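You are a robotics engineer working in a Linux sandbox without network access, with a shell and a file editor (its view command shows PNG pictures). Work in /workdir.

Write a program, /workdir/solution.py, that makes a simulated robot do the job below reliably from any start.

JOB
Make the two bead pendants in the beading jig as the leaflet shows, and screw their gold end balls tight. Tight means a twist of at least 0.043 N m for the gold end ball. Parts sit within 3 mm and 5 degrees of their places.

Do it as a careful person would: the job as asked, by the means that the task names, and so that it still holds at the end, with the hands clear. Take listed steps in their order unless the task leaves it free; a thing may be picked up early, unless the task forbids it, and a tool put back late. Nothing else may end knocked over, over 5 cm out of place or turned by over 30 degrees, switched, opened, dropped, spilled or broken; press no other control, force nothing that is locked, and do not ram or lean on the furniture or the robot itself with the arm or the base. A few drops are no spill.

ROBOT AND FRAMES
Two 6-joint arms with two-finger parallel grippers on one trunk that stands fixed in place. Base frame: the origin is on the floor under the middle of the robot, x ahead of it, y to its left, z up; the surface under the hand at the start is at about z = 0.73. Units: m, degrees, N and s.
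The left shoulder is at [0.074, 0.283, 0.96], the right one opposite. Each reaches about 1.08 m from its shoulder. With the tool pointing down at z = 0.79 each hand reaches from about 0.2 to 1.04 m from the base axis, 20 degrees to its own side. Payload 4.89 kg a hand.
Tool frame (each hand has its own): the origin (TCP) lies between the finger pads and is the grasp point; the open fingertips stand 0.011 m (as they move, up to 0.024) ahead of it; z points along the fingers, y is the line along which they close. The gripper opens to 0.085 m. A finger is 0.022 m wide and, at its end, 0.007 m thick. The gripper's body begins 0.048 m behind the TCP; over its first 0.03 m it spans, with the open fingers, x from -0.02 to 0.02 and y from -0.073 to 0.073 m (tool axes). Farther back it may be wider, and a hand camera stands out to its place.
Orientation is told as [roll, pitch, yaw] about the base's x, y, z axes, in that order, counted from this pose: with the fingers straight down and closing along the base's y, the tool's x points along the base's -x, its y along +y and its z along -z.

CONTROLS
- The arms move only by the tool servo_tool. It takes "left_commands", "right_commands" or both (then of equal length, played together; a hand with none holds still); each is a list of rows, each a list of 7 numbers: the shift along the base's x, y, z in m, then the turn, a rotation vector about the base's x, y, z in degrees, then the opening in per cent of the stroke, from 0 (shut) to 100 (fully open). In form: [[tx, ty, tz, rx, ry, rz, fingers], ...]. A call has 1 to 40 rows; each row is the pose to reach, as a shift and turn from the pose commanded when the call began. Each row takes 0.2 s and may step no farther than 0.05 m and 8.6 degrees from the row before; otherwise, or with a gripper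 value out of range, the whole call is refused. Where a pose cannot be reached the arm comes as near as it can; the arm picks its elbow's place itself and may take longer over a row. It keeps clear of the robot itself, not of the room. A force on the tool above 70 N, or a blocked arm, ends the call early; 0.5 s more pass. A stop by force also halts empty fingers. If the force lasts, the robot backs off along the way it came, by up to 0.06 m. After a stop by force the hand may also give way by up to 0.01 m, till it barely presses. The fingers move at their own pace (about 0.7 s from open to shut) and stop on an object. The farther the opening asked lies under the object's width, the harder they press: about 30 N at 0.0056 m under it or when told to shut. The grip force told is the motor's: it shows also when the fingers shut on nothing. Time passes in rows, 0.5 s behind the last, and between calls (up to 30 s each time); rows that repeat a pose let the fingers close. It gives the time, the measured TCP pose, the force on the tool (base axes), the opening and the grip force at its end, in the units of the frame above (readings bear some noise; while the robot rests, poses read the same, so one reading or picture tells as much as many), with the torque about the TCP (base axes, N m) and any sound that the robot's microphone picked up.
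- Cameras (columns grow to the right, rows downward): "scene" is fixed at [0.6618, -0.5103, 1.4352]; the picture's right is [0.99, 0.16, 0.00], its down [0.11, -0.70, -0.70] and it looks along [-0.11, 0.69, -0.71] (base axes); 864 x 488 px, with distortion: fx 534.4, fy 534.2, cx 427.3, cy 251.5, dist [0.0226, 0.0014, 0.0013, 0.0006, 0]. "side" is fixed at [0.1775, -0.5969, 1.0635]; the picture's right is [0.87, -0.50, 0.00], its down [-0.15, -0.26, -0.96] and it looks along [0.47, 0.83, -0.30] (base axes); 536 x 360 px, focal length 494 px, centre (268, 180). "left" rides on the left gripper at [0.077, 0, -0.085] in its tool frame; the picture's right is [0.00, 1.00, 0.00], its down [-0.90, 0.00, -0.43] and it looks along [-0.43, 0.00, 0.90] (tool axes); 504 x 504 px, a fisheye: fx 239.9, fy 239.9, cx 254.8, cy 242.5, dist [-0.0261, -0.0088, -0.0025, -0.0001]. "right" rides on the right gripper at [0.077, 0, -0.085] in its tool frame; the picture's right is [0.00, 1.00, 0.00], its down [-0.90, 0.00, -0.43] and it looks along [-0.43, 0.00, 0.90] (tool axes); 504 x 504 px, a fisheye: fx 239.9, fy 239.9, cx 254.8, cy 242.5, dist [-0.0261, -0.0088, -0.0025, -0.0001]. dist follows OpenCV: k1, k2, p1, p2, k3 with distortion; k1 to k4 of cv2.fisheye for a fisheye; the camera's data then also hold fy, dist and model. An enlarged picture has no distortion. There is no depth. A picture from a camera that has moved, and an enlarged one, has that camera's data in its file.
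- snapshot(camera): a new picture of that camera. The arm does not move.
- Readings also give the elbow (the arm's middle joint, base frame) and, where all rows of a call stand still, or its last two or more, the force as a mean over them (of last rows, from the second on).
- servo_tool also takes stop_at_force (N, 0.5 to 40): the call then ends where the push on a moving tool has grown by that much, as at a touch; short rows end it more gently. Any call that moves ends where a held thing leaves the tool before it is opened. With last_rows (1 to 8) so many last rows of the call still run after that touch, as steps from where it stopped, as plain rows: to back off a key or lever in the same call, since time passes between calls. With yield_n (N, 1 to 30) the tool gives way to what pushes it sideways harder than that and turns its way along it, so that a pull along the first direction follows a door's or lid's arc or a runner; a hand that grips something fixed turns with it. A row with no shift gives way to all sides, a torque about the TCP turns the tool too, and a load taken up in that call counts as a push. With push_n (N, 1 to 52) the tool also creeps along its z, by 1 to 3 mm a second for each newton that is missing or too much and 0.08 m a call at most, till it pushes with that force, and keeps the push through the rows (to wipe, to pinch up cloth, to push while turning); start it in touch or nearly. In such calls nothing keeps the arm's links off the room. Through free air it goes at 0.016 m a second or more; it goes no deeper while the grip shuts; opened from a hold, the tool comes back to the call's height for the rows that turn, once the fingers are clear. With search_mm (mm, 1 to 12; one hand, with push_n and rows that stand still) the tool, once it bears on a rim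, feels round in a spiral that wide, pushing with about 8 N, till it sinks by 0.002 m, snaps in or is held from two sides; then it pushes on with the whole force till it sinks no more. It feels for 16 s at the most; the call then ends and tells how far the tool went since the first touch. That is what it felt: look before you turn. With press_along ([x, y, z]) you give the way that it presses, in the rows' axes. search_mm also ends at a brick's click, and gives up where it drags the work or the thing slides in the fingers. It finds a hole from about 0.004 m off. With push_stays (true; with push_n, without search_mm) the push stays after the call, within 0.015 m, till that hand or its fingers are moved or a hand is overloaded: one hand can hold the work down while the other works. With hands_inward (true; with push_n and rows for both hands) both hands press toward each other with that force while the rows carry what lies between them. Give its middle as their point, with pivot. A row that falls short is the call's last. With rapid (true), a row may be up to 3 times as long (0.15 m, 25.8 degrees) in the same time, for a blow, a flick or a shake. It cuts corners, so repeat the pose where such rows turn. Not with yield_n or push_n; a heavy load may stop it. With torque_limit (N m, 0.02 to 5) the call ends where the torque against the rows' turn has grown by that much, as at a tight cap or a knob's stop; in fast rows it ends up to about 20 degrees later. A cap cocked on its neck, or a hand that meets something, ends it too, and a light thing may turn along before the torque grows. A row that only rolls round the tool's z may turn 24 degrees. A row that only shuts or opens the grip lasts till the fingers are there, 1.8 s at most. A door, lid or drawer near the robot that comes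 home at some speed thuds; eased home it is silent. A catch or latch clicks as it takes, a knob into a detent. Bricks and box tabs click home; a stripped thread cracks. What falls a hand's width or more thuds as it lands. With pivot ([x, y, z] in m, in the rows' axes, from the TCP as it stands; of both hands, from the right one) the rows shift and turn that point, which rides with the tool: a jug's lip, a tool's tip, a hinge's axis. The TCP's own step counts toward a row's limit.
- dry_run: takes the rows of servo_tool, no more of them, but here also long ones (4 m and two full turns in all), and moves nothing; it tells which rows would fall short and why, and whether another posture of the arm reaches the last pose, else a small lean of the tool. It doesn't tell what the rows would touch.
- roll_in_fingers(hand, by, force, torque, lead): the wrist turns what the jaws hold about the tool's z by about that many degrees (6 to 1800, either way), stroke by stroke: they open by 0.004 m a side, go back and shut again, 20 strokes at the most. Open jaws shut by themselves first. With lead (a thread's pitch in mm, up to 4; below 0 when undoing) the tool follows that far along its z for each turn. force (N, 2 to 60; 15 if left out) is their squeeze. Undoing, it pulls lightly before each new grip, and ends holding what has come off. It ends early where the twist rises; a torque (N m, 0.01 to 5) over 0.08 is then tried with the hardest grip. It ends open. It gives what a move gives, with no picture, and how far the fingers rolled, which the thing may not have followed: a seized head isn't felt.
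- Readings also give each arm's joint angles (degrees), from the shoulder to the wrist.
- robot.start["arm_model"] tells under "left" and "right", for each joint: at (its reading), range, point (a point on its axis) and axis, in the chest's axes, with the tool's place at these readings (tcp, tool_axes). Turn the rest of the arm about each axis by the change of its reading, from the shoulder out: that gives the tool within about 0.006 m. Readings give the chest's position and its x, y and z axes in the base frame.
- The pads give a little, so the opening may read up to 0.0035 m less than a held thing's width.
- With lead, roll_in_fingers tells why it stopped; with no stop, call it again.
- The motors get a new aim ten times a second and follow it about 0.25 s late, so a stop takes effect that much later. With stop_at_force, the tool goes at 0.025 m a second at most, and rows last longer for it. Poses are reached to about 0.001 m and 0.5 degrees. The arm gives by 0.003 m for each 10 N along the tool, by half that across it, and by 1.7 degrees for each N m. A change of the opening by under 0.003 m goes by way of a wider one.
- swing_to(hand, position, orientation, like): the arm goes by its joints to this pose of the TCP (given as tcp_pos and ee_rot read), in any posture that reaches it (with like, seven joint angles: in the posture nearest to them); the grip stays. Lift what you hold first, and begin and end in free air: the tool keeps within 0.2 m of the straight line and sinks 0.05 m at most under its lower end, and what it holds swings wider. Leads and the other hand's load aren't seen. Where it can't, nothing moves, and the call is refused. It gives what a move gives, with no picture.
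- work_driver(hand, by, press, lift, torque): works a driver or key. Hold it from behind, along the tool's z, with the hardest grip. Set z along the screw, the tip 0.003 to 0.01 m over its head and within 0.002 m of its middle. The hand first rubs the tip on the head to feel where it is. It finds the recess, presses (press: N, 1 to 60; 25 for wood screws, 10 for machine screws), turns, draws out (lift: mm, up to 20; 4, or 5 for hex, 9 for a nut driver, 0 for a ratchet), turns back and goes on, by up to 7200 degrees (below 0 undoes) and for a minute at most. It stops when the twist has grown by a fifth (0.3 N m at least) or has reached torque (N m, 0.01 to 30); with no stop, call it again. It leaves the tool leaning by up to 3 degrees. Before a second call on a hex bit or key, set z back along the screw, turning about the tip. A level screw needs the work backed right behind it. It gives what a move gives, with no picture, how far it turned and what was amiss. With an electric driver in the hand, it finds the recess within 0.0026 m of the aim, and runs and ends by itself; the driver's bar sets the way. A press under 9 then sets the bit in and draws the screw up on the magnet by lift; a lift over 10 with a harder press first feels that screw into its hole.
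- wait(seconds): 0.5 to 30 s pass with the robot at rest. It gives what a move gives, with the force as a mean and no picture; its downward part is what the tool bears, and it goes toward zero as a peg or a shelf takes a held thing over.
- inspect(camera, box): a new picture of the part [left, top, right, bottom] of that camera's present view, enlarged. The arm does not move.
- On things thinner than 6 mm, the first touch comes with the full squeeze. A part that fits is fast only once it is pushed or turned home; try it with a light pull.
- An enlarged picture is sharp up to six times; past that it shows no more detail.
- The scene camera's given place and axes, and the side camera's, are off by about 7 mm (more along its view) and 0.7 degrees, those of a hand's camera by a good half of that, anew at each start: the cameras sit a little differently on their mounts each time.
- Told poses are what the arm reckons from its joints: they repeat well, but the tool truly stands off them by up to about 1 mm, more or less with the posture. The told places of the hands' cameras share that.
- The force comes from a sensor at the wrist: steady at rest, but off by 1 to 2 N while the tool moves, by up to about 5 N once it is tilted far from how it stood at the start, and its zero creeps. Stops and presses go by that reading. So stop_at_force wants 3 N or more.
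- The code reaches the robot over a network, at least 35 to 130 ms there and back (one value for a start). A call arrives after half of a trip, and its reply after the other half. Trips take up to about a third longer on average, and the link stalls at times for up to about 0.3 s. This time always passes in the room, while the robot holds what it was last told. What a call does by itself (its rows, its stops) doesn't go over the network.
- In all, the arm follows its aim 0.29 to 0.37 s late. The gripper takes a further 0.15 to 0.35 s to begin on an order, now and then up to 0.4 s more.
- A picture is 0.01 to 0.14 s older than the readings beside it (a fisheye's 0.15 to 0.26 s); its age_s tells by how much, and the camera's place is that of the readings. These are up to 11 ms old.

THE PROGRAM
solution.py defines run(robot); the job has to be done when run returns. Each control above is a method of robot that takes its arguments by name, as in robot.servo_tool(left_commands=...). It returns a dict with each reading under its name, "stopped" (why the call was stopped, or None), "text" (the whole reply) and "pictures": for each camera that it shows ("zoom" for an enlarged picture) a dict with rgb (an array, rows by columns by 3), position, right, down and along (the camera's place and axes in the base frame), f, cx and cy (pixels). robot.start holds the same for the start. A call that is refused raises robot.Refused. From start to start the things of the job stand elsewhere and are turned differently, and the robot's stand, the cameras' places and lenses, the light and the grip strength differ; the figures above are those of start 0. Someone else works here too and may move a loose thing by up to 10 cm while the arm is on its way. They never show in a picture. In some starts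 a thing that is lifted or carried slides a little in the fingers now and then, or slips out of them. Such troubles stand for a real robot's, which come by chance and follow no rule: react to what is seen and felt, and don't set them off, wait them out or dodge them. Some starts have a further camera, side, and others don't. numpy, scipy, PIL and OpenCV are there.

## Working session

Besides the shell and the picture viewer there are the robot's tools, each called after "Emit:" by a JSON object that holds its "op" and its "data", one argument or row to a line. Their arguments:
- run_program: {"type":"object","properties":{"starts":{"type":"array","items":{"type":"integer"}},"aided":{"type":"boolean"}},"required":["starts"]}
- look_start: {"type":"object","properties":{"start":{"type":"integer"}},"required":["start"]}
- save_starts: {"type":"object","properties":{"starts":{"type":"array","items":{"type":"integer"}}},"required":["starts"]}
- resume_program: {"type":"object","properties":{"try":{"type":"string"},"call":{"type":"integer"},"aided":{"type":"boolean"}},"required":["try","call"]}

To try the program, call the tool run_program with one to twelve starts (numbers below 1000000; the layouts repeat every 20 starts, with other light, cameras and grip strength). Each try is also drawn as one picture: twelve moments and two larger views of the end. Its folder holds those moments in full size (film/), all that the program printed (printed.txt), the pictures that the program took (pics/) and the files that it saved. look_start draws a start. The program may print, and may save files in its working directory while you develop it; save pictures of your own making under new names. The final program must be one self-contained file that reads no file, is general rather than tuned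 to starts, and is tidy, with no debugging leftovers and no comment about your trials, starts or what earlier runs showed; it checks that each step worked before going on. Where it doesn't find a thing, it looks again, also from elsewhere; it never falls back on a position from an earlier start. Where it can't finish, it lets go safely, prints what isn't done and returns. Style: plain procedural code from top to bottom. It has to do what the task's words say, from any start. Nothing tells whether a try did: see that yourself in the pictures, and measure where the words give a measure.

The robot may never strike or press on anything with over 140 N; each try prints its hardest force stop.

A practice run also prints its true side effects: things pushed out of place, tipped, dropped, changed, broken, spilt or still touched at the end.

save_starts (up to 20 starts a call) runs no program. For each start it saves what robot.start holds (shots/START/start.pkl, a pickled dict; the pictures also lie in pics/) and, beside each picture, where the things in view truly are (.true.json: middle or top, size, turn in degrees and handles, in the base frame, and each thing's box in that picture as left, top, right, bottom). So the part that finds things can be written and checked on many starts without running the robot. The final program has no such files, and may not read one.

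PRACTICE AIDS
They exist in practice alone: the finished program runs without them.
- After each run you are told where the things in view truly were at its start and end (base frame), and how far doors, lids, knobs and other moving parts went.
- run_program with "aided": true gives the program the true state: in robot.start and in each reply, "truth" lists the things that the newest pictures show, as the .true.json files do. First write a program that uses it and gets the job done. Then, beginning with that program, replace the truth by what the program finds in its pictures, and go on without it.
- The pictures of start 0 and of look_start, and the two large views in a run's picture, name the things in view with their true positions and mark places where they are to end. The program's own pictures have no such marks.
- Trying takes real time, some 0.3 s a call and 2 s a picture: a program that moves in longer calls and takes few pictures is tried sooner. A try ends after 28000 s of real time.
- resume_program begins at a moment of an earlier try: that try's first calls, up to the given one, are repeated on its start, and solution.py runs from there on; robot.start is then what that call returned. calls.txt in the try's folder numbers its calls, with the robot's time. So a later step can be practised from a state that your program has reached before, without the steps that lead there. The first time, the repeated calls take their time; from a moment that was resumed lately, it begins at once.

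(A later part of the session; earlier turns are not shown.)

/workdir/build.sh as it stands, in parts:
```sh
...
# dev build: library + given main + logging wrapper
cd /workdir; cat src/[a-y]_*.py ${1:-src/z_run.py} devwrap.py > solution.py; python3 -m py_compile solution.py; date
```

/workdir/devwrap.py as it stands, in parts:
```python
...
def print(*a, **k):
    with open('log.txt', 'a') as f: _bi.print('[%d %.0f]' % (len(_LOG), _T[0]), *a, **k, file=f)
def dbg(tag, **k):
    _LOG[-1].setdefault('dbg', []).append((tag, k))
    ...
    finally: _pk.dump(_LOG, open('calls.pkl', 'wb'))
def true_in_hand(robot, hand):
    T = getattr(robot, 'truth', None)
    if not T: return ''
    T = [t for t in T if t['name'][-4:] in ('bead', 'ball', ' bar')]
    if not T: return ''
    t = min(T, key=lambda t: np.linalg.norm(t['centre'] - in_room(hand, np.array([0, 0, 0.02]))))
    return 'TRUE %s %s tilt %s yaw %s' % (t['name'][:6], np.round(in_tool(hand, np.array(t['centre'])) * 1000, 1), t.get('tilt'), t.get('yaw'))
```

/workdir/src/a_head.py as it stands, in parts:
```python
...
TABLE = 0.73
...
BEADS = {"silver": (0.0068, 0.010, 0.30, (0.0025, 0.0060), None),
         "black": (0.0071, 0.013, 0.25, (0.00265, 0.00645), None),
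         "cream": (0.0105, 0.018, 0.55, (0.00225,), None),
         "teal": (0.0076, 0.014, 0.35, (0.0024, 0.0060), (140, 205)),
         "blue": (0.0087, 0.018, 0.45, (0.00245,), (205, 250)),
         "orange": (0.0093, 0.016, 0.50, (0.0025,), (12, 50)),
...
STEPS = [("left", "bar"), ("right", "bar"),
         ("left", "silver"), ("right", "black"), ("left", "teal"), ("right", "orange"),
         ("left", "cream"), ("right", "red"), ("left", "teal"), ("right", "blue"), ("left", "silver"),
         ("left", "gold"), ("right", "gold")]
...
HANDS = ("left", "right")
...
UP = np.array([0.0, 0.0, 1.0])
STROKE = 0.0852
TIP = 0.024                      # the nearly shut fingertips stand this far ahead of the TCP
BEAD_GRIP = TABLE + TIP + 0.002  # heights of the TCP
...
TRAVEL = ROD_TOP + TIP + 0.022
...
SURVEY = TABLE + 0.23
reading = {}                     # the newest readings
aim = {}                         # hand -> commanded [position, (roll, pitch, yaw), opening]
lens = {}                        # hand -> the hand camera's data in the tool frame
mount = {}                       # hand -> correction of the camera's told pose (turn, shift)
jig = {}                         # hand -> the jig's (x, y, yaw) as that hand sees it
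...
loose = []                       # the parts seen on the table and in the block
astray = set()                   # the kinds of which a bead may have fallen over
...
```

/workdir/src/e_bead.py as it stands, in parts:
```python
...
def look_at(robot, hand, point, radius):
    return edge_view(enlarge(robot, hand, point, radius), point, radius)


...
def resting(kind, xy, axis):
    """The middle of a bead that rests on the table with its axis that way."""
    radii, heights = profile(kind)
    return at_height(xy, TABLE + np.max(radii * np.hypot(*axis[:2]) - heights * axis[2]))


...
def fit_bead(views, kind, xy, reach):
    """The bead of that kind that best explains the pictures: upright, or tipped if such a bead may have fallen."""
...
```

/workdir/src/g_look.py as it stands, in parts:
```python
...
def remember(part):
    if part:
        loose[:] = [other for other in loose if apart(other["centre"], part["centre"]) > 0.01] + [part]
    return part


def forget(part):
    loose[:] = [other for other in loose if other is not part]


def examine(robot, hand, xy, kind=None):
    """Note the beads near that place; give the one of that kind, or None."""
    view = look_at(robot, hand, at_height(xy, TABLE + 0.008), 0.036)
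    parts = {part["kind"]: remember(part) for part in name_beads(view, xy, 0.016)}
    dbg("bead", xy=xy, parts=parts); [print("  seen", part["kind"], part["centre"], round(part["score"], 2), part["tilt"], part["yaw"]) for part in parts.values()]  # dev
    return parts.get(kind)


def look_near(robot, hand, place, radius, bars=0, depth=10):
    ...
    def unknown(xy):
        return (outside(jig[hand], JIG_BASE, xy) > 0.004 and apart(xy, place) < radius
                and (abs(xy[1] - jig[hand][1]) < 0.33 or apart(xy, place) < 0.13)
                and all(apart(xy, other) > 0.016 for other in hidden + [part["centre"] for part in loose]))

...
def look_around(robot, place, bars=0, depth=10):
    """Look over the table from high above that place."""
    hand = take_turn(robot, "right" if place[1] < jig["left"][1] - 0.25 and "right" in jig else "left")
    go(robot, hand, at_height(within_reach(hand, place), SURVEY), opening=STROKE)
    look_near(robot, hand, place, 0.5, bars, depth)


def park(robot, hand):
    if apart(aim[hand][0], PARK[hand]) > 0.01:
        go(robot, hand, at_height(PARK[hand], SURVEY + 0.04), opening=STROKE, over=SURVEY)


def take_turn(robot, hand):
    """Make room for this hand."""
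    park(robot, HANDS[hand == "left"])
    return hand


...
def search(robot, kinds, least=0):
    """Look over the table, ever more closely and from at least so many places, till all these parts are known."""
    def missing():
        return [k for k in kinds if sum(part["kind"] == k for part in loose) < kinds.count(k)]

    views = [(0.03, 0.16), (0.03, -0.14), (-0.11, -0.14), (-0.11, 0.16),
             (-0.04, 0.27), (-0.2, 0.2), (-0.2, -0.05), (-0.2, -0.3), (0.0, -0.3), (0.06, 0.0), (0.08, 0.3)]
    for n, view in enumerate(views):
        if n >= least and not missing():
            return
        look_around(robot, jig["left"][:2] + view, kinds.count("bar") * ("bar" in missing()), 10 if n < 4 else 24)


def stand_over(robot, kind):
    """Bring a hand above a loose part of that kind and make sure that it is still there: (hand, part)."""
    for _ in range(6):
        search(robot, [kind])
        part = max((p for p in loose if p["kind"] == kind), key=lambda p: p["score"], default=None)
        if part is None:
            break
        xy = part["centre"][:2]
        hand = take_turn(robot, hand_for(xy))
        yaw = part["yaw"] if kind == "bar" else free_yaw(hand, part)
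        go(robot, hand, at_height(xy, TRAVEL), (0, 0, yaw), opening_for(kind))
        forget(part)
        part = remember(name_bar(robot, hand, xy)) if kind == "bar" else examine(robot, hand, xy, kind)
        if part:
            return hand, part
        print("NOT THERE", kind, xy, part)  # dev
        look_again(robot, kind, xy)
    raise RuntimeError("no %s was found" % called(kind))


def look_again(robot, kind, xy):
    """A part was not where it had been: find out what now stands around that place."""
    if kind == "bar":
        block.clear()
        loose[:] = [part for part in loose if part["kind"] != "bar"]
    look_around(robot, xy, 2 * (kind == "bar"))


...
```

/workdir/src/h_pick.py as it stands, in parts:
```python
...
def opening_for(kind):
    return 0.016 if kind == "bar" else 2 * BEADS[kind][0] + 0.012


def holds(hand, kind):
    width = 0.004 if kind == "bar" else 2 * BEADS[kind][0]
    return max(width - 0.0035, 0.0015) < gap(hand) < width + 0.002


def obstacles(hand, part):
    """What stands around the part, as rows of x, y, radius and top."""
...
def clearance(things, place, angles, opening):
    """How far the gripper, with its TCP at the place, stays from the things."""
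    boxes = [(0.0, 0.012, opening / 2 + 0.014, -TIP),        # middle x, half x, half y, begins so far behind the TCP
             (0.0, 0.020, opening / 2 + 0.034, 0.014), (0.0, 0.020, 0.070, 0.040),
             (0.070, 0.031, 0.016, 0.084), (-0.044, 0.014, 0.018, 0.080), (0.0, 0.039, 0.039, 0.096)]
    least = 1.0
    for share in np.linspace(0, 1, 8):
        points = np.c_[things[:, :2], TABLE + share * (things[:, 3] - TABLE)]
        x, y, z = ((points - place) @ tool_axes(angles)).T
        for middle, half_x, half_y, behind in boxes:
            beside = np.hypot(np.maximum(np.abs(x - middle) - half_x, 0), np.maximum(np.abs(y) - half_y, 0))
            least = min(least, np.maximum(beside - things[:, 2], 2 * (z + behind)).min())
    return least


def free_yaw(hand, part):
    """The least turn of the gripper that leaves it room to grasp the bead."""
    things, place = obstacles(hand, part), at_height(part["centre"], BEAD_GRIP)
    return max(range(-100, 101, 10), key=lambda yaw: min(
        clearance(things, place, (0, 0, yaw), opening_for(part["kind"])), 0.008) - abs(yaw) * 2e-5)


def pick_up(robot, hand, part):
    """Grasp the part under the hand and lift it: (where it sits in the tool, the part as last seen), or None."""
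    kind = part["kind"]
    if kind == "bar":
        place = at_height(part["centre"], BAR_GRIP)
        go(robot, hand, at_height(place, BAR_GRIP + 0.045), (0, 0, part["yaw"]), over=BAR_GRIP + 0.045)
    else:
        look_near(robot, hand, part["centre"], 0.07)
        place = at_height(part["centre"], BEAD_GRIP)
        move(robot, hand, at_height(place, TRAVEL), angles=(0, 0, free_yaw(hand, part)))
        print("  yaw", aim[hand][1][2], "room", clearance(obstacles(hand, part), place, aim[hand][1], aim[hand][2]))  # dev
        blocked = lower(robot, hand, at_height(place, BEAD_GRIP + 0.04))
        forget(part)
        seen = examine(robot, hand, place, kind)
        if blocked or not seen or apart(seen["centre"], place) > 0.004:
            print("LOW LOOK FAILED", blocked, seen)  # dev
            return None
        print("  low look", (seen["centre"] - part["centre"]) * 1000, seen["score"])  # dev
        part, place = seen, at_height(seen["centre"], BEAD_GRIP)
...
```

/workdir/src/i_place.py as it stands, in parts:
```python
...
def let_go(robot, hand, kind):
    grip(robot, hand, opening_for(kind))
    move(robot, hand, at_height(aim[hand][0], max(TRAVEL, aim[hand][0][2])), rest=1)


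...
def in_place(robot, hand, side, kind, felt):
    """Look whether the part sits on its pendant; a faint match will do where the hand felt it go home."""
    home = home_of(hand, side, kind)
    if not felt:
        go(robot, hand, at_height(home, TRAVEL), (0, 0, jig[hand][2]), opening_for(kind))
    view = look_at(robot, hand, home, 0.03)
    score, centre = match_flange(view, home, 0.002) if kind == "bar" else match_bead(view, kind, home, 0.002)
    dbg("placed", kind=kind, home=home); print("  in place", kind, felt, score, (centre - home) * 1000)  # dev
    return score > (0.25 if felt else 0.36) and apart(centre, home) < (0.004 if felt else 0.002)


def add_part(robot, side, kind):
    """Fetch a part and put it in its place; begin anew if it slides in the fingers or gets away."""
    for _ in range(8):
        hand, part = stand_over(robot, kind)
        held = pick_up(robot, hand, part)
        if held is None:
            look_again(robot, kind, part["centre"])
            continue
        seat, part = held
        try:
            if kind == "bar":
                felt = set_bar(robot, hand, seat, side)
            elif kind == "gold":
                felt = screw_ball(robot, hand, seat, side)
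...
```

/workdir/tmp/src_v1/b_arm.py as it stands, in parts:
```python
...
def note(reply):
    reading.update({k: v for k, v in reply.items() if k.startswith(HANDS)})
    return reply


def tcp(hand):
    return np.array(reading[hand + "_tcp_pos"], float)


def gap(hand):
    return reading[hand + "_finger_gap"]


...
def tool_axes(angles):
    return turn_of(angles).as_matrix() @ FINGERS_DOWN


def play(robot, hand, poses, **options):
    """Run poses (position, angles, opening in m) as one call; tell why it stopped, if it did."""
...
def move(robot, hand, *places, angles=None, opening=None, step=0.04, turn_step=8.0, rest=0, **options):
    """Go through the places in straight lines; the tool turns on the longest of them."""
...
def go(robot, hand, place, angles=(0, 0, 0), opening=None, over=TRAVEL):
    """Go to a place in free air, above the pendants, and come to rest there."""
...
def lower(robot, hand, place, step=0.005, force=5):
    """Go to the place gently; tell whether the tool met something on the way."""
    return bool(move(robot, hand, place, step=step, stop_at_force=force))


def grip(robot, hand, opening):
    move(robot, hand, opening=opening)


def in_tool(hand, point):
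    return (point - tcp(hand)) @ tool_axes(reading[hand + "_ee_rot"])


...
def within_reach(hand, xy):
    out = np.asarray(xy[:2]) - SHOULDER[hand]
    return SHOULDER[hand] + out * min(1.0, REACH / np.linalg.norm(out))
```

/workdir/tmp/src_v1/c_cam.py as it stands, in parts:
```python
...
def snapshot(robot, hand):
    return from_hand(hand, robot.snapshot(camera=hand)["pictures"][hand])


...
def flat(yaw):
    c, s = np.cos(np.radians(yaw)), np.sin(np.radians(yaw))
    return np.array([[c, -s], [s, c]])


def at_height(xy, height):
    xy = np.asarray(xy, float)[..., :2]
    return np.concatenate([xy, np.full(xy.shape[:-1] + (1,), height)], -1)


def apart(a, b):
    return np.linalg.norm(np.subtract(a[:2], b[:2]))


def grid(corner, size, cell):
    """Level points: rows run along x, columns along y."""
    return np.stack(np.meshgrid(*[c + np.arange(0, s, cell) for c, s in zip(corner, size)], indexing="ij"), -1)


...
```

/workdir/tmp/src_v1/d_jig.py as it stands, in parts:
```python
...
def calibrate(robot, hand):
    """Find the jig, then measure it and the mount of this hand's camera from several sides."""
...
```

```bash
cd /workdir && python3 - <<'E'
def sub(f,a,b):
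    s=open(f).read(); assert s.count(a)==1,(f,a,s.count(a)); open(f,'w').write(s.replace(a,b))
sub('src/g_look.py','''def examine(''','''def on_station(xy):
    """Whether a place belongs to the beading jig's part of the bench; other work lies beyond."""
    return abs(xy[1] - jig["left"][1]) < 0.33


def examine(''')
sub('src/g_look.py','''(abs(xy[1] - jig[hand][1]) < 0.33 or apart''','''(on_station(xy) or apart''')
sub('src/g_look.py','''    views = [(0.03, 0.16), (0.03, -0.14), (-0.11, -0.14), (-0.11, 0.16),
             (-0.04, 0.27), (-0.2, 0.2), (-0.2, -0.05), (-0.2, -0.3), (0.0, -0.3), (0.06, 0.0), (0.08, 0.3)]
    for n, view in enumerate(views):
        if n >= least and not missing():
            return
''','''    views = [(0.03, 0.16), (0.03, -0.14), (-0.11, -0.14), (-0.11, 0.16),
             (0.06, 0.0), (-0.2, 0.0), (-0.2, 0.22), (0.05, 0.28), (-0.04, 0.05), (-0.2, -0.2), (0.05, -0.2)]
    for n, view in enumerate(views):
        if n >= least and not missing():
            return
        if n >= 8:
            astray.update(missing())
''')
sub('src/g_look.py','''        part = max((p for p in loose if p["kind"] == kind), key=lambda p: p["score"], default=None)
''','''        part = max((p for p in loose if p["kind"] == kind), default=None,
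                   key=lambda p: (on_station(p["centre"]), not p["tilt"], p["score"]))
''')
sub('src/h_pick.py','''(0.0, 0.039, 0.039, 0.096)]
''','''(0.0, 0.039, 0.039, 0.096),
             (0.0, 0.065, 0.065, 0.170)]
''')
s=open('src/h_pick.py').read()
s+='''

# ---------------------------------------------------------------- standing a fallen bead up

def study(robot, hand, part):
    """Look at a bead from three sides to tell how it lies."""
    views = []
    for yaw in (-70, 0, 70):
        go(robot, hand, at_height(part["centre"][:2] - flat(yaw) @ [0.04, 0], TRAVEL), (0, 0, yaw), STROKE)
        views.append(look_at(robot, hand, part["centre"], 0.03))
        dbg("study", part=part)  # dev
    forget(part)
    return remember(fit_bead(views, part["kind"], part["centre"], 0.006))


def stand_up(robot, hand, part):
    """Grasp a fallen bead across its axis, tip it toward upright and set it down on a free place."""
    kind, centre, tilt, yaw = (part[k] for k in ("kind", "centre", "tilt", "yaw"))
    yaw = (yaw + 180) % 360 - 180
    if abs(yaw) <= 100:          # the end that has to rise lies on the camera's side
        grasp, release = (0, -15, yaw), (0, min(tilt - 15, 55), 0)
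    else:
        grasp, release = (0, 0, yaw - np.sign(yaw) * 180), (0, -35, -np.sign(yaw) * 180)

    def under_tips(angles):      # how far the fingertips' lower corner lies under their middle
        return FINGER / 2 * abs(np.sin(np.radians(angles[1])))

    depth = centre[2] - TABLE - under_tips(grasp) - 0.001
    seat = np.array([0, 0, TIP - depth])
    height = max(TABLE + under_tips(release) + depth * np.cos(np.radians(release[1])), resting(kind, centre, UP)[2])
    things, opening = obstacles(hand, part), opening_for(kind)
    free = at_height(grid(jig[hand][:2] - [0.24, 0.2], (0.07, 0.41), 0.02), height + 0.0015).reshape(-1, 3)
    free = max(free, key=lambda point: min(clearance(things, point - tool_axes(release) @ seat, release, opening), 0.04)
               - 0.01 * apart(point, centre))
    print("STAND UP", kind, centre, tilt, yaw, part["score"], grasp, release, free, "room", clearance(things, centre - tool_axes(grasp) @ seat, grasp, opening), clearance(things, free - tool_axes(release) @ seat, release, opening), true_in_hand(robot, hand, centre))  # dev
    forget(part)
    for point, angles in [(centre, grasp), (free, release)]:
        place = point - tool_axes(angles) @ seat
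        go(robot, hand, at_height(place, TRAVEL), angles, opening if point is centre else None)
        met = lower(robot, hand, place + 0.01 * UP) or lower(robot, hand, place, 0.002, 4)
        print("  tip", met, (tcp(hand) - place) * 1000, reading[hand + "_ee_rot"], gap(hand))  # dev
        if point is centre and tcp(hand)[2] < place[2] + 0.003:
            grip(robot, hand, 0)
        if not holds(hand, kind):
            break
    let_go(robot, hand, kind)
    look_around(robot, point)
'''
open('src/h_pick.py','w').write(s)
sub('src/a_head.py','''TIP = 0.024 ''','''FINGER = 0.022                   # a finger's width
TIP = 0.024 ''')
sub('src/i_place.py','''        held = pick_up(robot, hand, part)
''','''        if kind in astray and kind != "bar":
            part = study(robot, hand, part)
            if part["tilt"]:
                stand_up(robot, hand, part)
                continue
        held = pick_up(robot, hand, part)
''')
sub('devwrap.py','def true_in_hand(robot, hand):','def true_in_hand(robot, hand, near=None):')
sub('devwrap.py','''    t = min(T, key''','''    if near is not None:
        t = min(T, key=lambda t: apart(t['centre'], near)); return 'TRUE %s %s tilt %s yaw %s' % (t['name'][:6], t['centre'], t['tilt'], t['yaw'])
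    t = min(T, key''')
E
sed -n '/^def add_part/,$p' src/i_place.py
```

```text
def add_part(robot, side, kind):
    """Fetch a part and put it in its place; begin anew if it slides in the fingers or gets away."""
    for _ in range(8):
        hand, part = stand_over(robot, kind)
        if kind in astray and kind != "bar":
            part = study(robot, hand, part)
            if part["tilt"]:
                stand_up(robot, hand, part)
                continue
        held = pick_up(robot, hand, part)
        if held is None:
            look_again(robot, kind, part["centre"])
            continue
        seat, part = held
        try:
            if kind == "bar":
                felt = set_bar(robot, hand, seat, side)
            elif kind == "gold":
                felt = screw_ball(robot, hand, seat, side)
            else:
                felt = thread_bead(robot, hand, seat, side, kind)
        except robot.Refused:
            felt = False
        where = tcp(hand)
        if holds(hand, kind):
            put_down(robot, hand, seat, part)
        elif not in_place(robot, hand, side, kind, felt):
            look_around(robot, where, 2 * (kind == "bar"))
            print("TRUTH", [(t["name"], t["centre"], t["tilt"]) for t in robot.truth if kind in t["name"]])  # dev
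        elif kind == "gold" and not felt:
            raise RuntimeError("the gold end ball would not get tight")
        else:
            pendant.setdefault(side, []).append(kind)
            return
    raise RuntimeError("the %s could not be put in place" % called(kind))
```

```bash
cd /workdir && python3 - <<'E'
def sub(f,a,b):
    s=open(f).read(); assert s.count(a)==1,(f,a,s.count(a)); open(f,'w').write(s.replace(a,b))
sub('src/i_place.py','''        if kind in astray and kind != "bar":
            part = study(robot, hand, part)
            if part["tilt"]:
                stand_up(robot, hand, part)
                continue
''','')
sub('src/i_place.py','''        if holds(hand, kind):
            put_down''','''        if not felt:
            astray.add(kind)
        if holds(hand, kind):
            put_down''')
sub('src/g_look.py','''    """Bring a hand above a loose part of that kind and make sure that it is still there: (hand, part)."""
    for _ in range(6):''','''    """Bring a hand above a loose part of that kind and make sure that it is there and upright: (hand, part)."""
    for _ in range(8):''')
sub('src/g_look.py','''        if part:
            return hand, part
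        print("NOT THERE", kind, xy, part)  # dev
        look_again(robot, kind, xy)
''','''        if part and kind in astray and kind in BEADS:
            part = study(robot, hand, part)
            print("  studied", part, true_in_hand(robot, hand, part["centre"]))  # dev
        if part is None:
            print("NOT THERE", kind, xy, part)  # dev
            look_again(robot, kind, xy)
        elif part["tilt"]:
            stand_up(robot, hand, part)
        else:
            return hand, part
''')
sub('src/g_look.py','"no %s was found"','"no upright %s was found"')
sub('src/h_pick.py','''angles=(0, 0, free_yaw(hand, part)))
''','''angles=(0, 0, free_yaw(hand, part)), opening=opening_for(kind))
''')
E
cat > tmp/z_drop.py <<'E'


def run(robot):
    note(robot.start)
    for hand in HANDS:
        aim[hand] = [tcp(hand), np.array(reading[hand + "_ee_rot"], float), gap(hand)]
        picture, axes = robot.start["pictures"][hand], tool_axes(reading[hand + "_ee_rot"])
        lens[hand] = dict(picture, position=in_tool(hand, picture["position"]),
                          **{k: picture[k] @ axes for k in ("right", "down", "along")})
        mount[hand] = np.zeros(6)
    for hand in HANDS:
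        calibrate(robot, take_turn(robot, hand))
    search(robot, [k for _, k in STEPS], least=4)
    add_part(robot, "left", "bar"); add_part(robot, "right", "bar")
    for n, (side, kind) in enumerate(STEPS[2:]):
        try:
            print("STEP", kind)
            for rep in range(4):
                hand, part = stand_over(robot, kind)
                held = pick_up(robot, hand, part)
                if not held:
                    look_again(robot, kind, part["centre"]); continue
                move(robot, hand, at_height(aim[hand][0], TRAVEL))
                d = jig[hand][:2] - part["centre"][:2]; far = np.linalg.norm(d); d /= far
                step = (0.04, 0.02)[(n + rep) % 2]
                p0 = aim[hand][0] - at_height(d, 0) * (step * 4.5 + max(0, 0.13 - far))
                p0 = at_height(within_reach(hand, np.minimum(p0[:2], [jig[hand][0] + 0.08, 9])), TRAVEL)
                move(robot, hand, p0)
                w = 2 * BEADS[kind][0] + 0.004
                play(robot, hand, [(p0 + at_height(d, 0) * step * k, aim[hand][1], 0 if k < 2 else w + 0.01) for k in range(1, 9)])
                astray.add(kind)
                look_around(robot, part["centre"])
                others = [p["centre"] for p in loose if p["kind"] == kind]
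                T = [t for t in robot.truth if kind in t["name"] and t["centre"][2] < 0.765]
                go(robot, hand, at_height(within_reach(hand, part["centre"]), SURVEY)); snapshot(robot, hand)
                T = [t for t in robot.truth if kind in t["name"] and t["centre"][2] < 0.765]
                print("DROP", kind, step, [(t["centre"], t["tilt"]) for t in T], "known", [(p["centre"], p["tilt"]) for p in loose if p["kind"] == kind])
                if any(10 < t["tilt"] < (170 if kind != "gold" else 181) for t in T):
                    break
            if kind == "gold":
                for t in range(2):
                    if t: 
                        loose.remove(part)
                    hand, part = stand_over(robot, kind)
                    print("GOLD UPRIGHT", true_in_hand(robot, hand, part["centre"]))
                    if n == 9 and t == 1: part["kind"] = "green"
                    if n == 10: break
                    if t == 0: keep = part
                if n == 9: remember(keep)
            else:
                add_part(robot, side, kind)
        except RuntimeError as e:
            print("Stopped", e)
    for hand in HANDS:
        park(robot, hand)
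E
./build.sh tmp/z_drop.py
```

```text
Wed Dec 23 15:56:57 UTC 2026
```

Emit:
{"op": "run_program", "data": {
  "starts": [54,55],
  "aided": true
}}

```text
start 54: the program ran to its end; ended at 1445 s after 1248 calls; force stops 6, the hardest at 108 N; side effects: pendant bead is still touched; picture: runs/020_start54/film.png
truly, at the start (base frame, m): pendant bar middle [0.81, 0.28, 0.783], turned -104.0 degrees; silver spacer bead middle [0.843, -0.03, 0.735], turned 88.0 degrees; teal barrel bead middle [0.778, 0.427, 0.737], turned -170.0 degrees; cream round bead middle [0.658, -0.057, 0.739], turned 83.0 degrees; teal barrel bead middle [0.634, 0.12, 0.737], turned -19.0 degrees; silver spacer bead middle [0.799, -0.081, 0.735], turned 142.0 degrees; pendant bar middle [0.798, 0.234, 0.783], turned -104.0 degrees; black drum bead middle [0.833, -0.192, 0.736], turned -87.0 degrees; orange round bead middle [0.671, 0.276, 0.738], turned -83.0 degrees; red melon bead middle [0.593, 0.333, 0.739], turned 122.0 degrees; blue barrel bead middle [0.837, 0.083, 0.739], turned 130.0 degrees; gold end ball middle [0.662, 0.203, 0.737], turned -36.0 degrees; gold end ball middle [0.684, -0.146, 0.737], turned 37.0 degrees; green round bead middle [0.713, -0.098, 0.738], turned -90.0 degrees; copper sheet middle [0.668, -0.283, 0.747], turned -90.0 degrees; guide plate middle [0.768, -0.283, 0.751], turned -90.0 degrees
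truly, at the end (base frame, m): pendant bar middle [0.738, 0.133, 0.79], turned -90.0 degrees; silver spacer bead middle [0.787, -0.193, 0.735], turned 44.0 degrees; teal barrel bead middle [0.778, 0.437, 0.862], turned -169.0 degrees; cream round bead middle [0.738, 0.133, 0.786], turned 67.0 degrees; teal barrel bead middle [0.738, 0.133, 0.77], turned -22.0 degrees; silver spacer bead middle [0.793, -0.18, 0.735], turned 161.0 degrees; pendant bar middle [0.738, 0.061, 0.79], turned -90.0 degrees; black drum bead middle [0.783, -0.359, 0.764], turned -14.0 degrees; orange round bead middle [0.655, 0.479, 0.739], turned 60.0 degrees; red melon bead middle [0.738, 0.061, 0.772], turned 74.0 degrees; blue barrel bead middle [0.837, 0.083, 0.739], turned 130.0 degrees; gold end ball middle [0.662, 0.203, 0.737], turned -36.0 degrees; gold end ball middle [0.684, -0.146, 0.737], turned 37.0 degrees; bead pattern card middle [0.921, 0.48, 0.856], turned -98.0 degrees; findings block middle [0.804, 0.257, 0.741], turned -104.0 degrees; purple barrel bead middle [0.643, 0.169, 0.737], turned -90.0 degrees
^^^^^^^^^^^^^^^^^^^^^^^^^^^^
  File "solution.py", line 101, in play
    stopped = note(robot.servo_tool(**{hand + "_commands": np.array(rows).tolist()}, **options))["stopped"]
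                   ~~~~~~~~~~~~~~~~^^^^^^^^^^^^^^^^^^^^^^^^^^^^^^^^^^^^^^^^^^^^^^^^^^^^^^^^^^^^
  File "solution.py", line 1147, in call
    r = getattr(s._r, name)(**kw)
           ~~~~~~~~~~~~^^
Refused: row 1 steps farther than a row can; nothing moved

start 55: the program ran to its end; ended at 1156 s after 906 calls; force stops 0; side effects: pendant bead on the floor; pendant bead is still touched; picture: runs/020_start55/film.png
truly, at the start (base frame, m): pendant bar middle [0.822, 0.284, 0.783], turned -116.0 degrees; silver spacer bead middle [0.577, 0.007, 0.735], turned 151.0 degrees; teal barrel bead middle [0.561, 0.302, 0.737], turned 82.0 degrees; cream round bead middle [0.542, 0.049, 0.739], turned 123.0 degrees; teal barrel bead middle [0.618, 0.274, 0.737], turned 113.0 degrees; silver spacer bead middle [0.548, -0.048, 0.735], turned 106.0 degrees; pendant bar middle [0.801, 0.24, 0.783], turned -116.0 degrees; black drum bead middle [0.813, 0.048, 0.736], turned 18.0 degrees; orange round bead middle [0.636, 0.233, 0.738], turned -160.0 degrees; red melon bead middle [0.453, 0.129, 0.739], turned 179.0 degrees; blue barrel bead middle [0.786, -0.025, 0.739], turned 80.0 degrees; gold end ball middle [0.753, 0.365, 0.737], turned 156.0 degrees; gold end ball middle [0.653, -0.011, 0.737], turned -52.0 degrees; green round bead middle [0.713, -0.099, 0.738], turned -90.0 degrees; copper sheet middle [0.668, -0.283, 0.747], turned -90.0 degrees; plate rest middle [0.718, -0.283, 0.738], turned -90.0 degrees
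truly, at the end (base frame, m): pendant bar middle [0.738, 0.132, 0.79], turned -90.0 degrees; silver spacer bead middle [0.394, -0.055, 0.735], turned 131.0 degrees; teal barrel bead middle [0.399, 0.488, 0.862], turned 67.0 degrees; cream round bead middle [0.738, 0.132, 0.796], turned -113.0 degrees; teal barrel bead middle [0.738, 0.132, 0.78], turned 133.0 degrees; silver spacer bead middle [0.738, 0.132, 0.768], turned 25.0 degrees; pendant bar middle [0.738, 0.061, 0.79], turned -89.0 degrees; black drum bead middle [0.738, 0.061, 0.769], turned -57.0 degrees; orange round bead middle [0.738, 0.06, 0.784], turned 69.0 degrees; red melon bead middle [0.243, 0.565, 0.011], turned 176.0 degrees; blue barrel bead middle [0.786, -0.025, 0.739], turned 80.0 degrees; gold end ball middle [0.753, 0.365, 0.737], turned 156.0 degrees; gold end ball middle [0.653, -0.011, 0.737], turned -52.0 degrees; brass thumb nut middle [0.643, -0.463, 0.738], turned -90.0 degrees; copper sheet middle [0.668, -0.283, 0.747], turned -90.0 degrees; purple barrel bead middle [0.647, 0.177, 0.737], turned -94.0 degrees
^^^^^^^^^^^^^^^^^^^^^^^^^^^^
  File "solution.py", line 101, in play
    stopped = note(robot.servo_tool(**{hand + "_commands": np.array(rows).tolist()}, **options))["stopped"]
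                   ~~~~~~~~~~~~~~~~^^^^^^^^^^^^^^^^^^^^^^^^^^^^^^^^^^^^^^^^^^^^^^^^^^^^^^^^^^^^
  File "solution.py", line 1147, in call
    r = getattr(s._r, name)(**kw)
           ~~~~~~~~~~~~^^
Refused: row 1 steps farther than a row can; nothing moved
```

```bash
cd /workdir && grep -n "STEP\|DROP\|STAND\|tip \|studied\|NOT THERE\|Stopped\|FAILED\|BLOCKED\|EMPTY\|force above\|70 N\|blocked" runs/020_start54/log.txt | cut -c1-330 | head -90
```

```text
32:[173 152] STEP silver
40:[202 193] DROP silver 0.04 [([0.843, -0.03, 0.735], 0), ([0.793, -0.18, 0.735], 0)] known [(array([ 0.8411, -0.0301,  0.735 ]), 0), (array([ 0.7928, -0.179 ,  0.735 ]), 0)]
41:[203 195]    * left [0.7571, -0.0329, 0.9618] 0.0851 [1.3, -1.2, 0.4] stops so far: 1, the hardest at 70 N | stopped in row 4 (right hand): the force on the tool passed its limit at 70 N (the readings are from after the
42:[204 196]    * right [0.7507, -0.1428, 0.9334] 0.0255 [-0.4, 0.9, 0.4] stops so far: 2, the hardest at 70 N | stopped in row 4 (right hand): the force on the tool passed its limit at 70 N (the readings are from after the
47:[211 204]   studied {'kind': 'silver', 'centre': array([ 0.793 , -0.1796,  0.735 ]), 'axis': array([0., 0., 1.]), 'tilt': 0, 'yaw': 0, 'score': np.float64(0.7191784580548605)} TRUE silver [0.793, -0.18, 0.735] tilt 0 yaw 161.0
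55:[219 216] BLOCKED [ 0.7933 -0.1793  0.7704]
67:[241 240]   studied {'kind': 'silver', 'centre': array([ 0.8425, -0.0299,  0.735 ]), 'axis': array([0., 0., 1.]), 'tilt': 0, 'yaw': 0, 'score': np.float64(0.6898491779963175)} TRUE silver [0.843, -0.03, 0.735] tilt 0 yaw 88.0
86:[268 275] DROP silver 0.04 [([0.768, -0.108, 0.735], 0), ([0.793, -0.18, 0.735], 0)] known [(array([ 0.7928, -0.1792,  0.735 ]), 0), (array([ 0.7671, -0.1081,  0.735 ]), 0), (array([0.9003, 0.0763, 0.7376]), 48)]
93:[277 289]   studied {'kind': 'silver', 'centre': array([ 0.7674, -0.1079,  0.735 ]), 'axis': array([0., 0., 1.]), 'tilt': 0, 'yaw': 0, 'score': np.float64(0.6907433867454529)} TRUE silver [0.768, -0.108, 0.735] tilt 0 yaw 79.0
111:[304 317] DROP silver 0.02 [([0.775, -0.158, 0.735], 0), ([0.793, -0.18, 0.735], 0)] known [(array([ 0.7928, -0.1792,  0.735 ]), 0), (array([0.9003, 0.0763, 0.7376]), 48), (array([ 0.774 , -0.1572,  0.735 ]), 0)]
118:[313 330]   studied {'kind': 'silver', 'centre': array([ 0.7748, -0.1576,  0.735 ]), 'axis': array([0., 0., 1.]), 'tilt': 0, 'yaw': 0, 'score': np.float64(0.7220438321431478)} TRUE silver [0.775, -0.158, 0.735] tilt 0 yaw 32.0
165:[354 393] NOT THERE silver [ 0.7744 -0.1577] None
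173:[373 414]   studied {'kind': 'silver', 'centre': array([ 0.787 , -0.1927,  0.735 ]), 'axis': array([0., 0., 1.]), 'tilt': 0, 'yaw': 0, 'score': np.float64(0.6492708524068197)} TRUE silver [0.787, -0.193, 0.735] tilt 0 yaw 44.0
181:[381 425] BLOCKED [ 0.7875 -0.1922  0.7807]
190:[400 443]   studied {'kind': 'silver', 'centre': array([ 0.7873, -0.1923,  0.735 ]), 'axis': array([0., 0., 1.]), 'tilt': 0, 'yaw': 0, 'score': np.float64(0.6659875512123108)} TRUE silver [0.787, -0.193, 0.735] tilt 0 yaw 44.0
198:[408 454] BLOCKED [ 0.7867 -0.1924  0.7809]
206:[426 472]   studied {'kind': 'silver', 'centre': array([ 0.7869, -0.1924,  0.735 ]), 'axis': array([0., 0., 1.]), 'tilt': 0, 'yaw': 0, 'score': np.float64(0.6628740628560384)} TRUE silver [0.787, -0.193, 0.735] tilt 0 yaw 44.0
214:[434 483] BLOCKED [ 0.7875 -0.1927  0.781 ]
222:[453 502]   studied {'kind': 'silver', 'centre': array([ 0.7874, -0.1927,  0.735 ]), 'axis': array([0., 0., 1.]), 'tilt': 0, 'yaw': 0, 'score': np.float64(0.6654847264289856)} TRUE silver [0.787, -0.193, 0.735] tilt 0 yaw 44.0
230:[461 513] BLOCKED [ 0.7869 -0.1931  0.7808]
238:[480 532]   studied {'kind': 'silver', 'centre': array([ 0.7873, -0.1926,  0.735 ]), 'axis': array([0., 0., 1.]), 'tilt': 0, 'yaw': 0, 'score': np.float64(0.6582777897516886)} TRUE silver [0.787, -0.193, 0.735] tilt 0 yaw 44.0
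246:[488 543] BLOCKED [ 0.7873 -0.1922  0.781 ]
254:[507 562]   studied {'kind': 'silver', 'centre': array([ 0.7872, -0.1925,  0.735 ]), 'axis': array([0., 0., 1.]), 'tilt': 0, 'yaw': 0, 'score': np.float64(0.6633602976799011)} TRUE silver [0.787, -0.193, 0.735] tilt 0 yaw 44.0
262:[515 573] BLOCKED [ 0.7869 -0.1928  0.7811]
270:[534 591]   studied {'kind': 'silver', 'centre': array([ 0.7872, -0.1927,  0.735 ]), 'axis': array([0., 0., 1.]), 'tilt': 0, 'yaw': 0, 'score': np.float64(0.6646989186604818)} TRUE silver [0.787, -0.193, 0.735] tilt 0 yaw 44.0
278:[542 603] BLOCKED [ 0.7868 -0.192   0.7809]
282:[553 605] Stopped the silver bead could not be put in place
283:[553 605] STEP black
303:[581 637] DROP black 0.02 [([0.835, -0.213, 0.736], 0)] known [(array([ 0.9019, -0.0753,  0.7365]), 0), (array([ 0.754 , -0.2459,  0.7365]), 0), (array([ 0.7544, -0.2728,  0.7365]), 0), (array([ 0.8352, -0.2123,  0.7365]), 0)]
309:[589 650]   studied {'kind': 'black', 'centre': array([ 0.8348, -0.2126,  0.7365]), 'axis': array([0., 0., 1.]), 'tilt': 0, 'yaw': 0, 'score': np.float64(0.7046175400416056)} TRUE black  [0.835, -0.213, 0.736] tilt 0 yaw -88.0
326:[617 680] DROP black 0.04 [([0.783, -0.359, 0.764], 90)] known [(array([ 0.9019, -0.0753,  0.7365]), 0), (array([ 0.754 , -0.2459,  0.7365]), 0), (array([ 0.7544, -0.2728,  0.7365]), 0), (array([ 0.7516, -0.3003,  0.7371]), 90)]
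328:[619 682] NOT THERE black [ 0.9019 -0.0753] None
340:[641 710]   studied {'kind': 'black', 'centre': array([ 0.8973, -0.0781,  0.7365]), 'axis': array([0., 0., 1.]), 'tilt': 0, 'yaw': 0, 'score': np.float64(0.31927905480066937)} TRUE silver [0.793, -0.18, 0.735] tilt 0 yaw 161.0
345:[646 719] LOW LOOK FAILED True {'kind': 'black', 'centre': array([ 0.9026, -0.0821,  0.7371]), 'axis': array([-0.,  1.,  0.]), 'tilt': 90, 'yaw': -90, 'score': np.float64(0.5265482664108276)}
351:[660 731] NOT THERE black [0.9088 0.1723] None
361:[676 742] NOT THERE black [0.9292 0.2221] None
370:[692 757] NOT THERE black [0.9274 0.215 ] None
376:[706 767] NOT THERE black [0.9278 0.2157] None
381:[720 776] NOT THERE black [0.9279 0.2155] None
387:[734 786] NOT THERE black [0.9278 0.2157] None
393:[748 795] NOT THERE black [0.928  0.2155] None
398:[762 805] NOT THERE black [0.9279 0.2157] None
402:[774 807] Stopped no upright black bead was found
403:[774 807] STEP teal
422:[793 838] DROP teal 0.04 [([0.778, 0.427, 0.737], 0), ([0.51, 0.148, 0.737], 0)] known [(array([0.7777, 0.4273, 0.737 ]), 0), (array([0.5093, 0.1487, 0.737 ]), 0)]
428:[801 850]   studied {'kind': 'teal', 'centre': array([0.51  , 0.1484, 0.737 ]), 'axis': array([0., 0., 1.]), 'tilt': 0, 'yaw': 0, 'score': np.float64(0.7626375953356425)} TRUE teal b [0.51, 0.148, 0.737] tilt 0 yaw -48.0
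445:[819 876] DROP teal 0.02 [([0.778, 0.427, 0.737], 0), ([0.465, 0.159, 0.737], 0)] known [(array([0.7777, 0.4273, 0.737 ]), 0), (array([0.4652, 0.1593, 0.737 ]), 0)]
451:[827 888]   studied {'kind': 'teal', 'centre': array([0.4649, 0.1593, 0.737 ]), 'axis': array([0., 0., 1.]), 'tilt': 0, 'yaw': 0, 'score': np.float64(0.7502074241638184)} TRUE teal b [0.465, 0.159, 0.737] tilt 0 yaw -55.0
468:[845 913] DROP teal 0.04 [([0.778, 0.427, 0.737], 0), ([0.378, 0.179, 0.737], 0)] known [(array([0.7777, 0.4273, 0.737 ]), 0), (array([0.3769, 0.1787, 0.737 ]), 0)]
474:[853 925]   studied {'kind': 'teal', 'centre': array([0.3771, 0.1788, 0.737 ]), 'axis': array([0., 0., 1.]), 'tilt': 0, 'yaw': 0, 'score': np.float64(0.7799379626909891)} TRUE teal b [0.378, 0.179, 0.737] tilt 0 yaw -74.0
491:[876 953] DROP teal 0.02 [([0.778, 0.427, 0.737], 0), ([0.376, 0.174, 0.738], 90)] known [(array([0.7777, 0.4273, 0.737 ]), 0), (array([0.3752, 0.1737, 0.7376]), 90)]
497:[884 965]   studied {'kind': 'teal', 'centre': array([0.3755, 0.1739, 0.7376]), 'axis': array([-0.866,  0.5  ,  0.   ]), 'tilt': 90, 'yaw': -30, 'score': np.float64(0.7668127616246542)} TRUE teal b [0.376, 0.174, 0.738] tilt 90 yaw -119.0
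498:[884 965] STAND UP teal [0.3755 0.1739 0.7376] 90 -30 0.7668127616246542 (0, -15, -30) (0, 55, 0) [ 0.4978 -0.1032  0.7427] room 0.18340887402061598 0.02930653966599625 TRUE teal b [0.376, 0.174, 0.738] tilt 90 yaw -119.0
502:[887 977]   tip False [ 0.1227 -0.2442  0.3429] [-0.1, -14.9, -30.0] 0.0277
507:[891 990]   tip False [ 0.1226 -0.3683 -0.0765] [0.0, 54.8, 0.0] 0.0152
517:[906 1011]   studied {'kind': 'teal', 'centre': array([ 0.5005, -0.1034,  0.737 ]), 'axis': array([0., 0., 1.]), 'tilt': 0, 'yaw': 0, 'score': np.float64(0.7426605621973673)} TRUE teal b [0.501, -0.104, 0.737] tilt 0 yaw -22.0
538:[924 1041] STEP orange
556:[942 1065] DROP orange 0.02 [([0.655, 0.479, 0.739], 134)] known []
573:[1094 1169] Stopped no upright orange bead was found
574:[1094 1169] STEP cream
593:[1116 1214] DROP cream 0.04 [([0.604, -0.146, 0.74], 47)] known [(array([ 0.6039, -0.1465,  0.7405]), 90)]
599:[1124 1226]   studied {'kind': 'cream', 'centre': array([ 0.6042, -0.1468,  0.7413]), 'axis': array([-0.7431,  0.    ,  0.6691]), 'tilt': 48, 'yaw': 0, 'score': np.float64(0.57999320824941)} TRUE cream  [0.604, -0.146, 0.74] tilt 47 yaw 82.0
600:[1124 1226] STAND UP cream [ 0.6042 -0.1468  0.7413] 48 0 0.57999320824941 (0, -15, 0) (0, 33, 0) [ 0.5578 -0.1032  0.7437] room 0.055310824278792026 0.04536640980125124 TRUE cream  [0.604, -0.146, 0.74] tilt 47 yaw 82.0
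604:[1127 1238]   tip False [0.3361 0.3608 0.3181] [0.0, -14.6, -0.1] 0.0327
609:[1131 1249]   tip False [-0.4251 -0.0683  0.4809] [0.0, 33.0, -0.2] 0.0205
619:[1144 1268]   studied {'kind': 'cream', 'centre': array([ 0.5551, -0.1018,  0.739 ]), 'axis': array([0., 0., 1.]), 'tilt': 0, 'yaw': 0, 'score': np.float64(0.9352023402849833)} TRUE cream  [0.556, -0.102, 0.739] tilt 0 yaw 65.0
640:[1162 1296] STEP red
659:[1181 1322] DROP red 0.02 [([0.712, 0.331, 0.741], 49)] known [(array([0.7105, 0.3308, 0.7411]), 90)]
665:[1189 1334]   studied {'kind': 'red', 'centre': array([0.7103, 0.3311, 0.7423]), 'axis': array([ 0.5255, -0.5255,  0.6691]), 'tilt': 48, 'yaw': 135, 'score': np.float64(0.590442955493927)} TRUE red me [0.712, 0.331, 0.741] tilt 49 yaw -147.0
666:[1189 1334] STAND UP red [0.7103 0.3311 0.7423] 48 135 0.590442955493927 (0, 0, np.int64(-45)) (0, -35, np.int64(-180)) [0.5578 0.2968 0.7471] room 0.05527534185818472 0.060115900463070915 TRUE red me [0.712, 0.331, 0.741] tilt 49 yaw -147.0
670:[1192 1347]   tip False [-0.1288  0.0943  0.4   ] [-0.2, 0.1, -44.8] 0.0338
675:[1196 1361]   tip False [-0.2735  0.6317  0.331 ] [-0.4, -32.9, -171.8] 0.0217
685:[1209 1383]   studied {'kind': 'red', 'centre': array([0.559 , 0.2966, 0.7395]), 'axis': array([0., 0., 1.]), 'tilt': 0, 'yaw': 0, 'score': np.float64(0.9309835036595663)} TRUE red me [0.559, 0.297, 0.739] tilt 0 yaw 75.0
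706:[1227 1413] STEP teal
709:[1230 1421]    * left [0.7704, 0.4245, 0.8799] 0.0851 [0.9, -0.5, 0.7] the left forearm leant on something, up to 79 N | hardest press of base, trunk or arm so far: 74 N | stops so far: 7, the hardest at 108 N | stopped in row 8 (left hand): the arm was blocked (forearm on something outside); the commanded pose is now th
712:[1235 1427]   studied {'kind': 'teal', 'centre': array([0.7776, 0.4272, 0.737 ]), 'axis': array([0., 0., 1.]), 'tilt': 0, 'yaw': 0, 'score': np.float64(0.7630103429158529)} TRUE teal b [0.778, 0.427, 0.737] tilt 0 yaw -170.0
724:[1247 1445]    * left [0.7795, 0.437, 0.8811] 0.016 [0.5, -1.0, 0.3] the left forearm leant on something, up to 48 N | hardest press of base, trunk or arm so far: 74 N | stops so far: 8, the hardest at 108 N | stopped in row 2 (left hand): the arm was blocked (forearm on something outside); the commanded pose is now th
```

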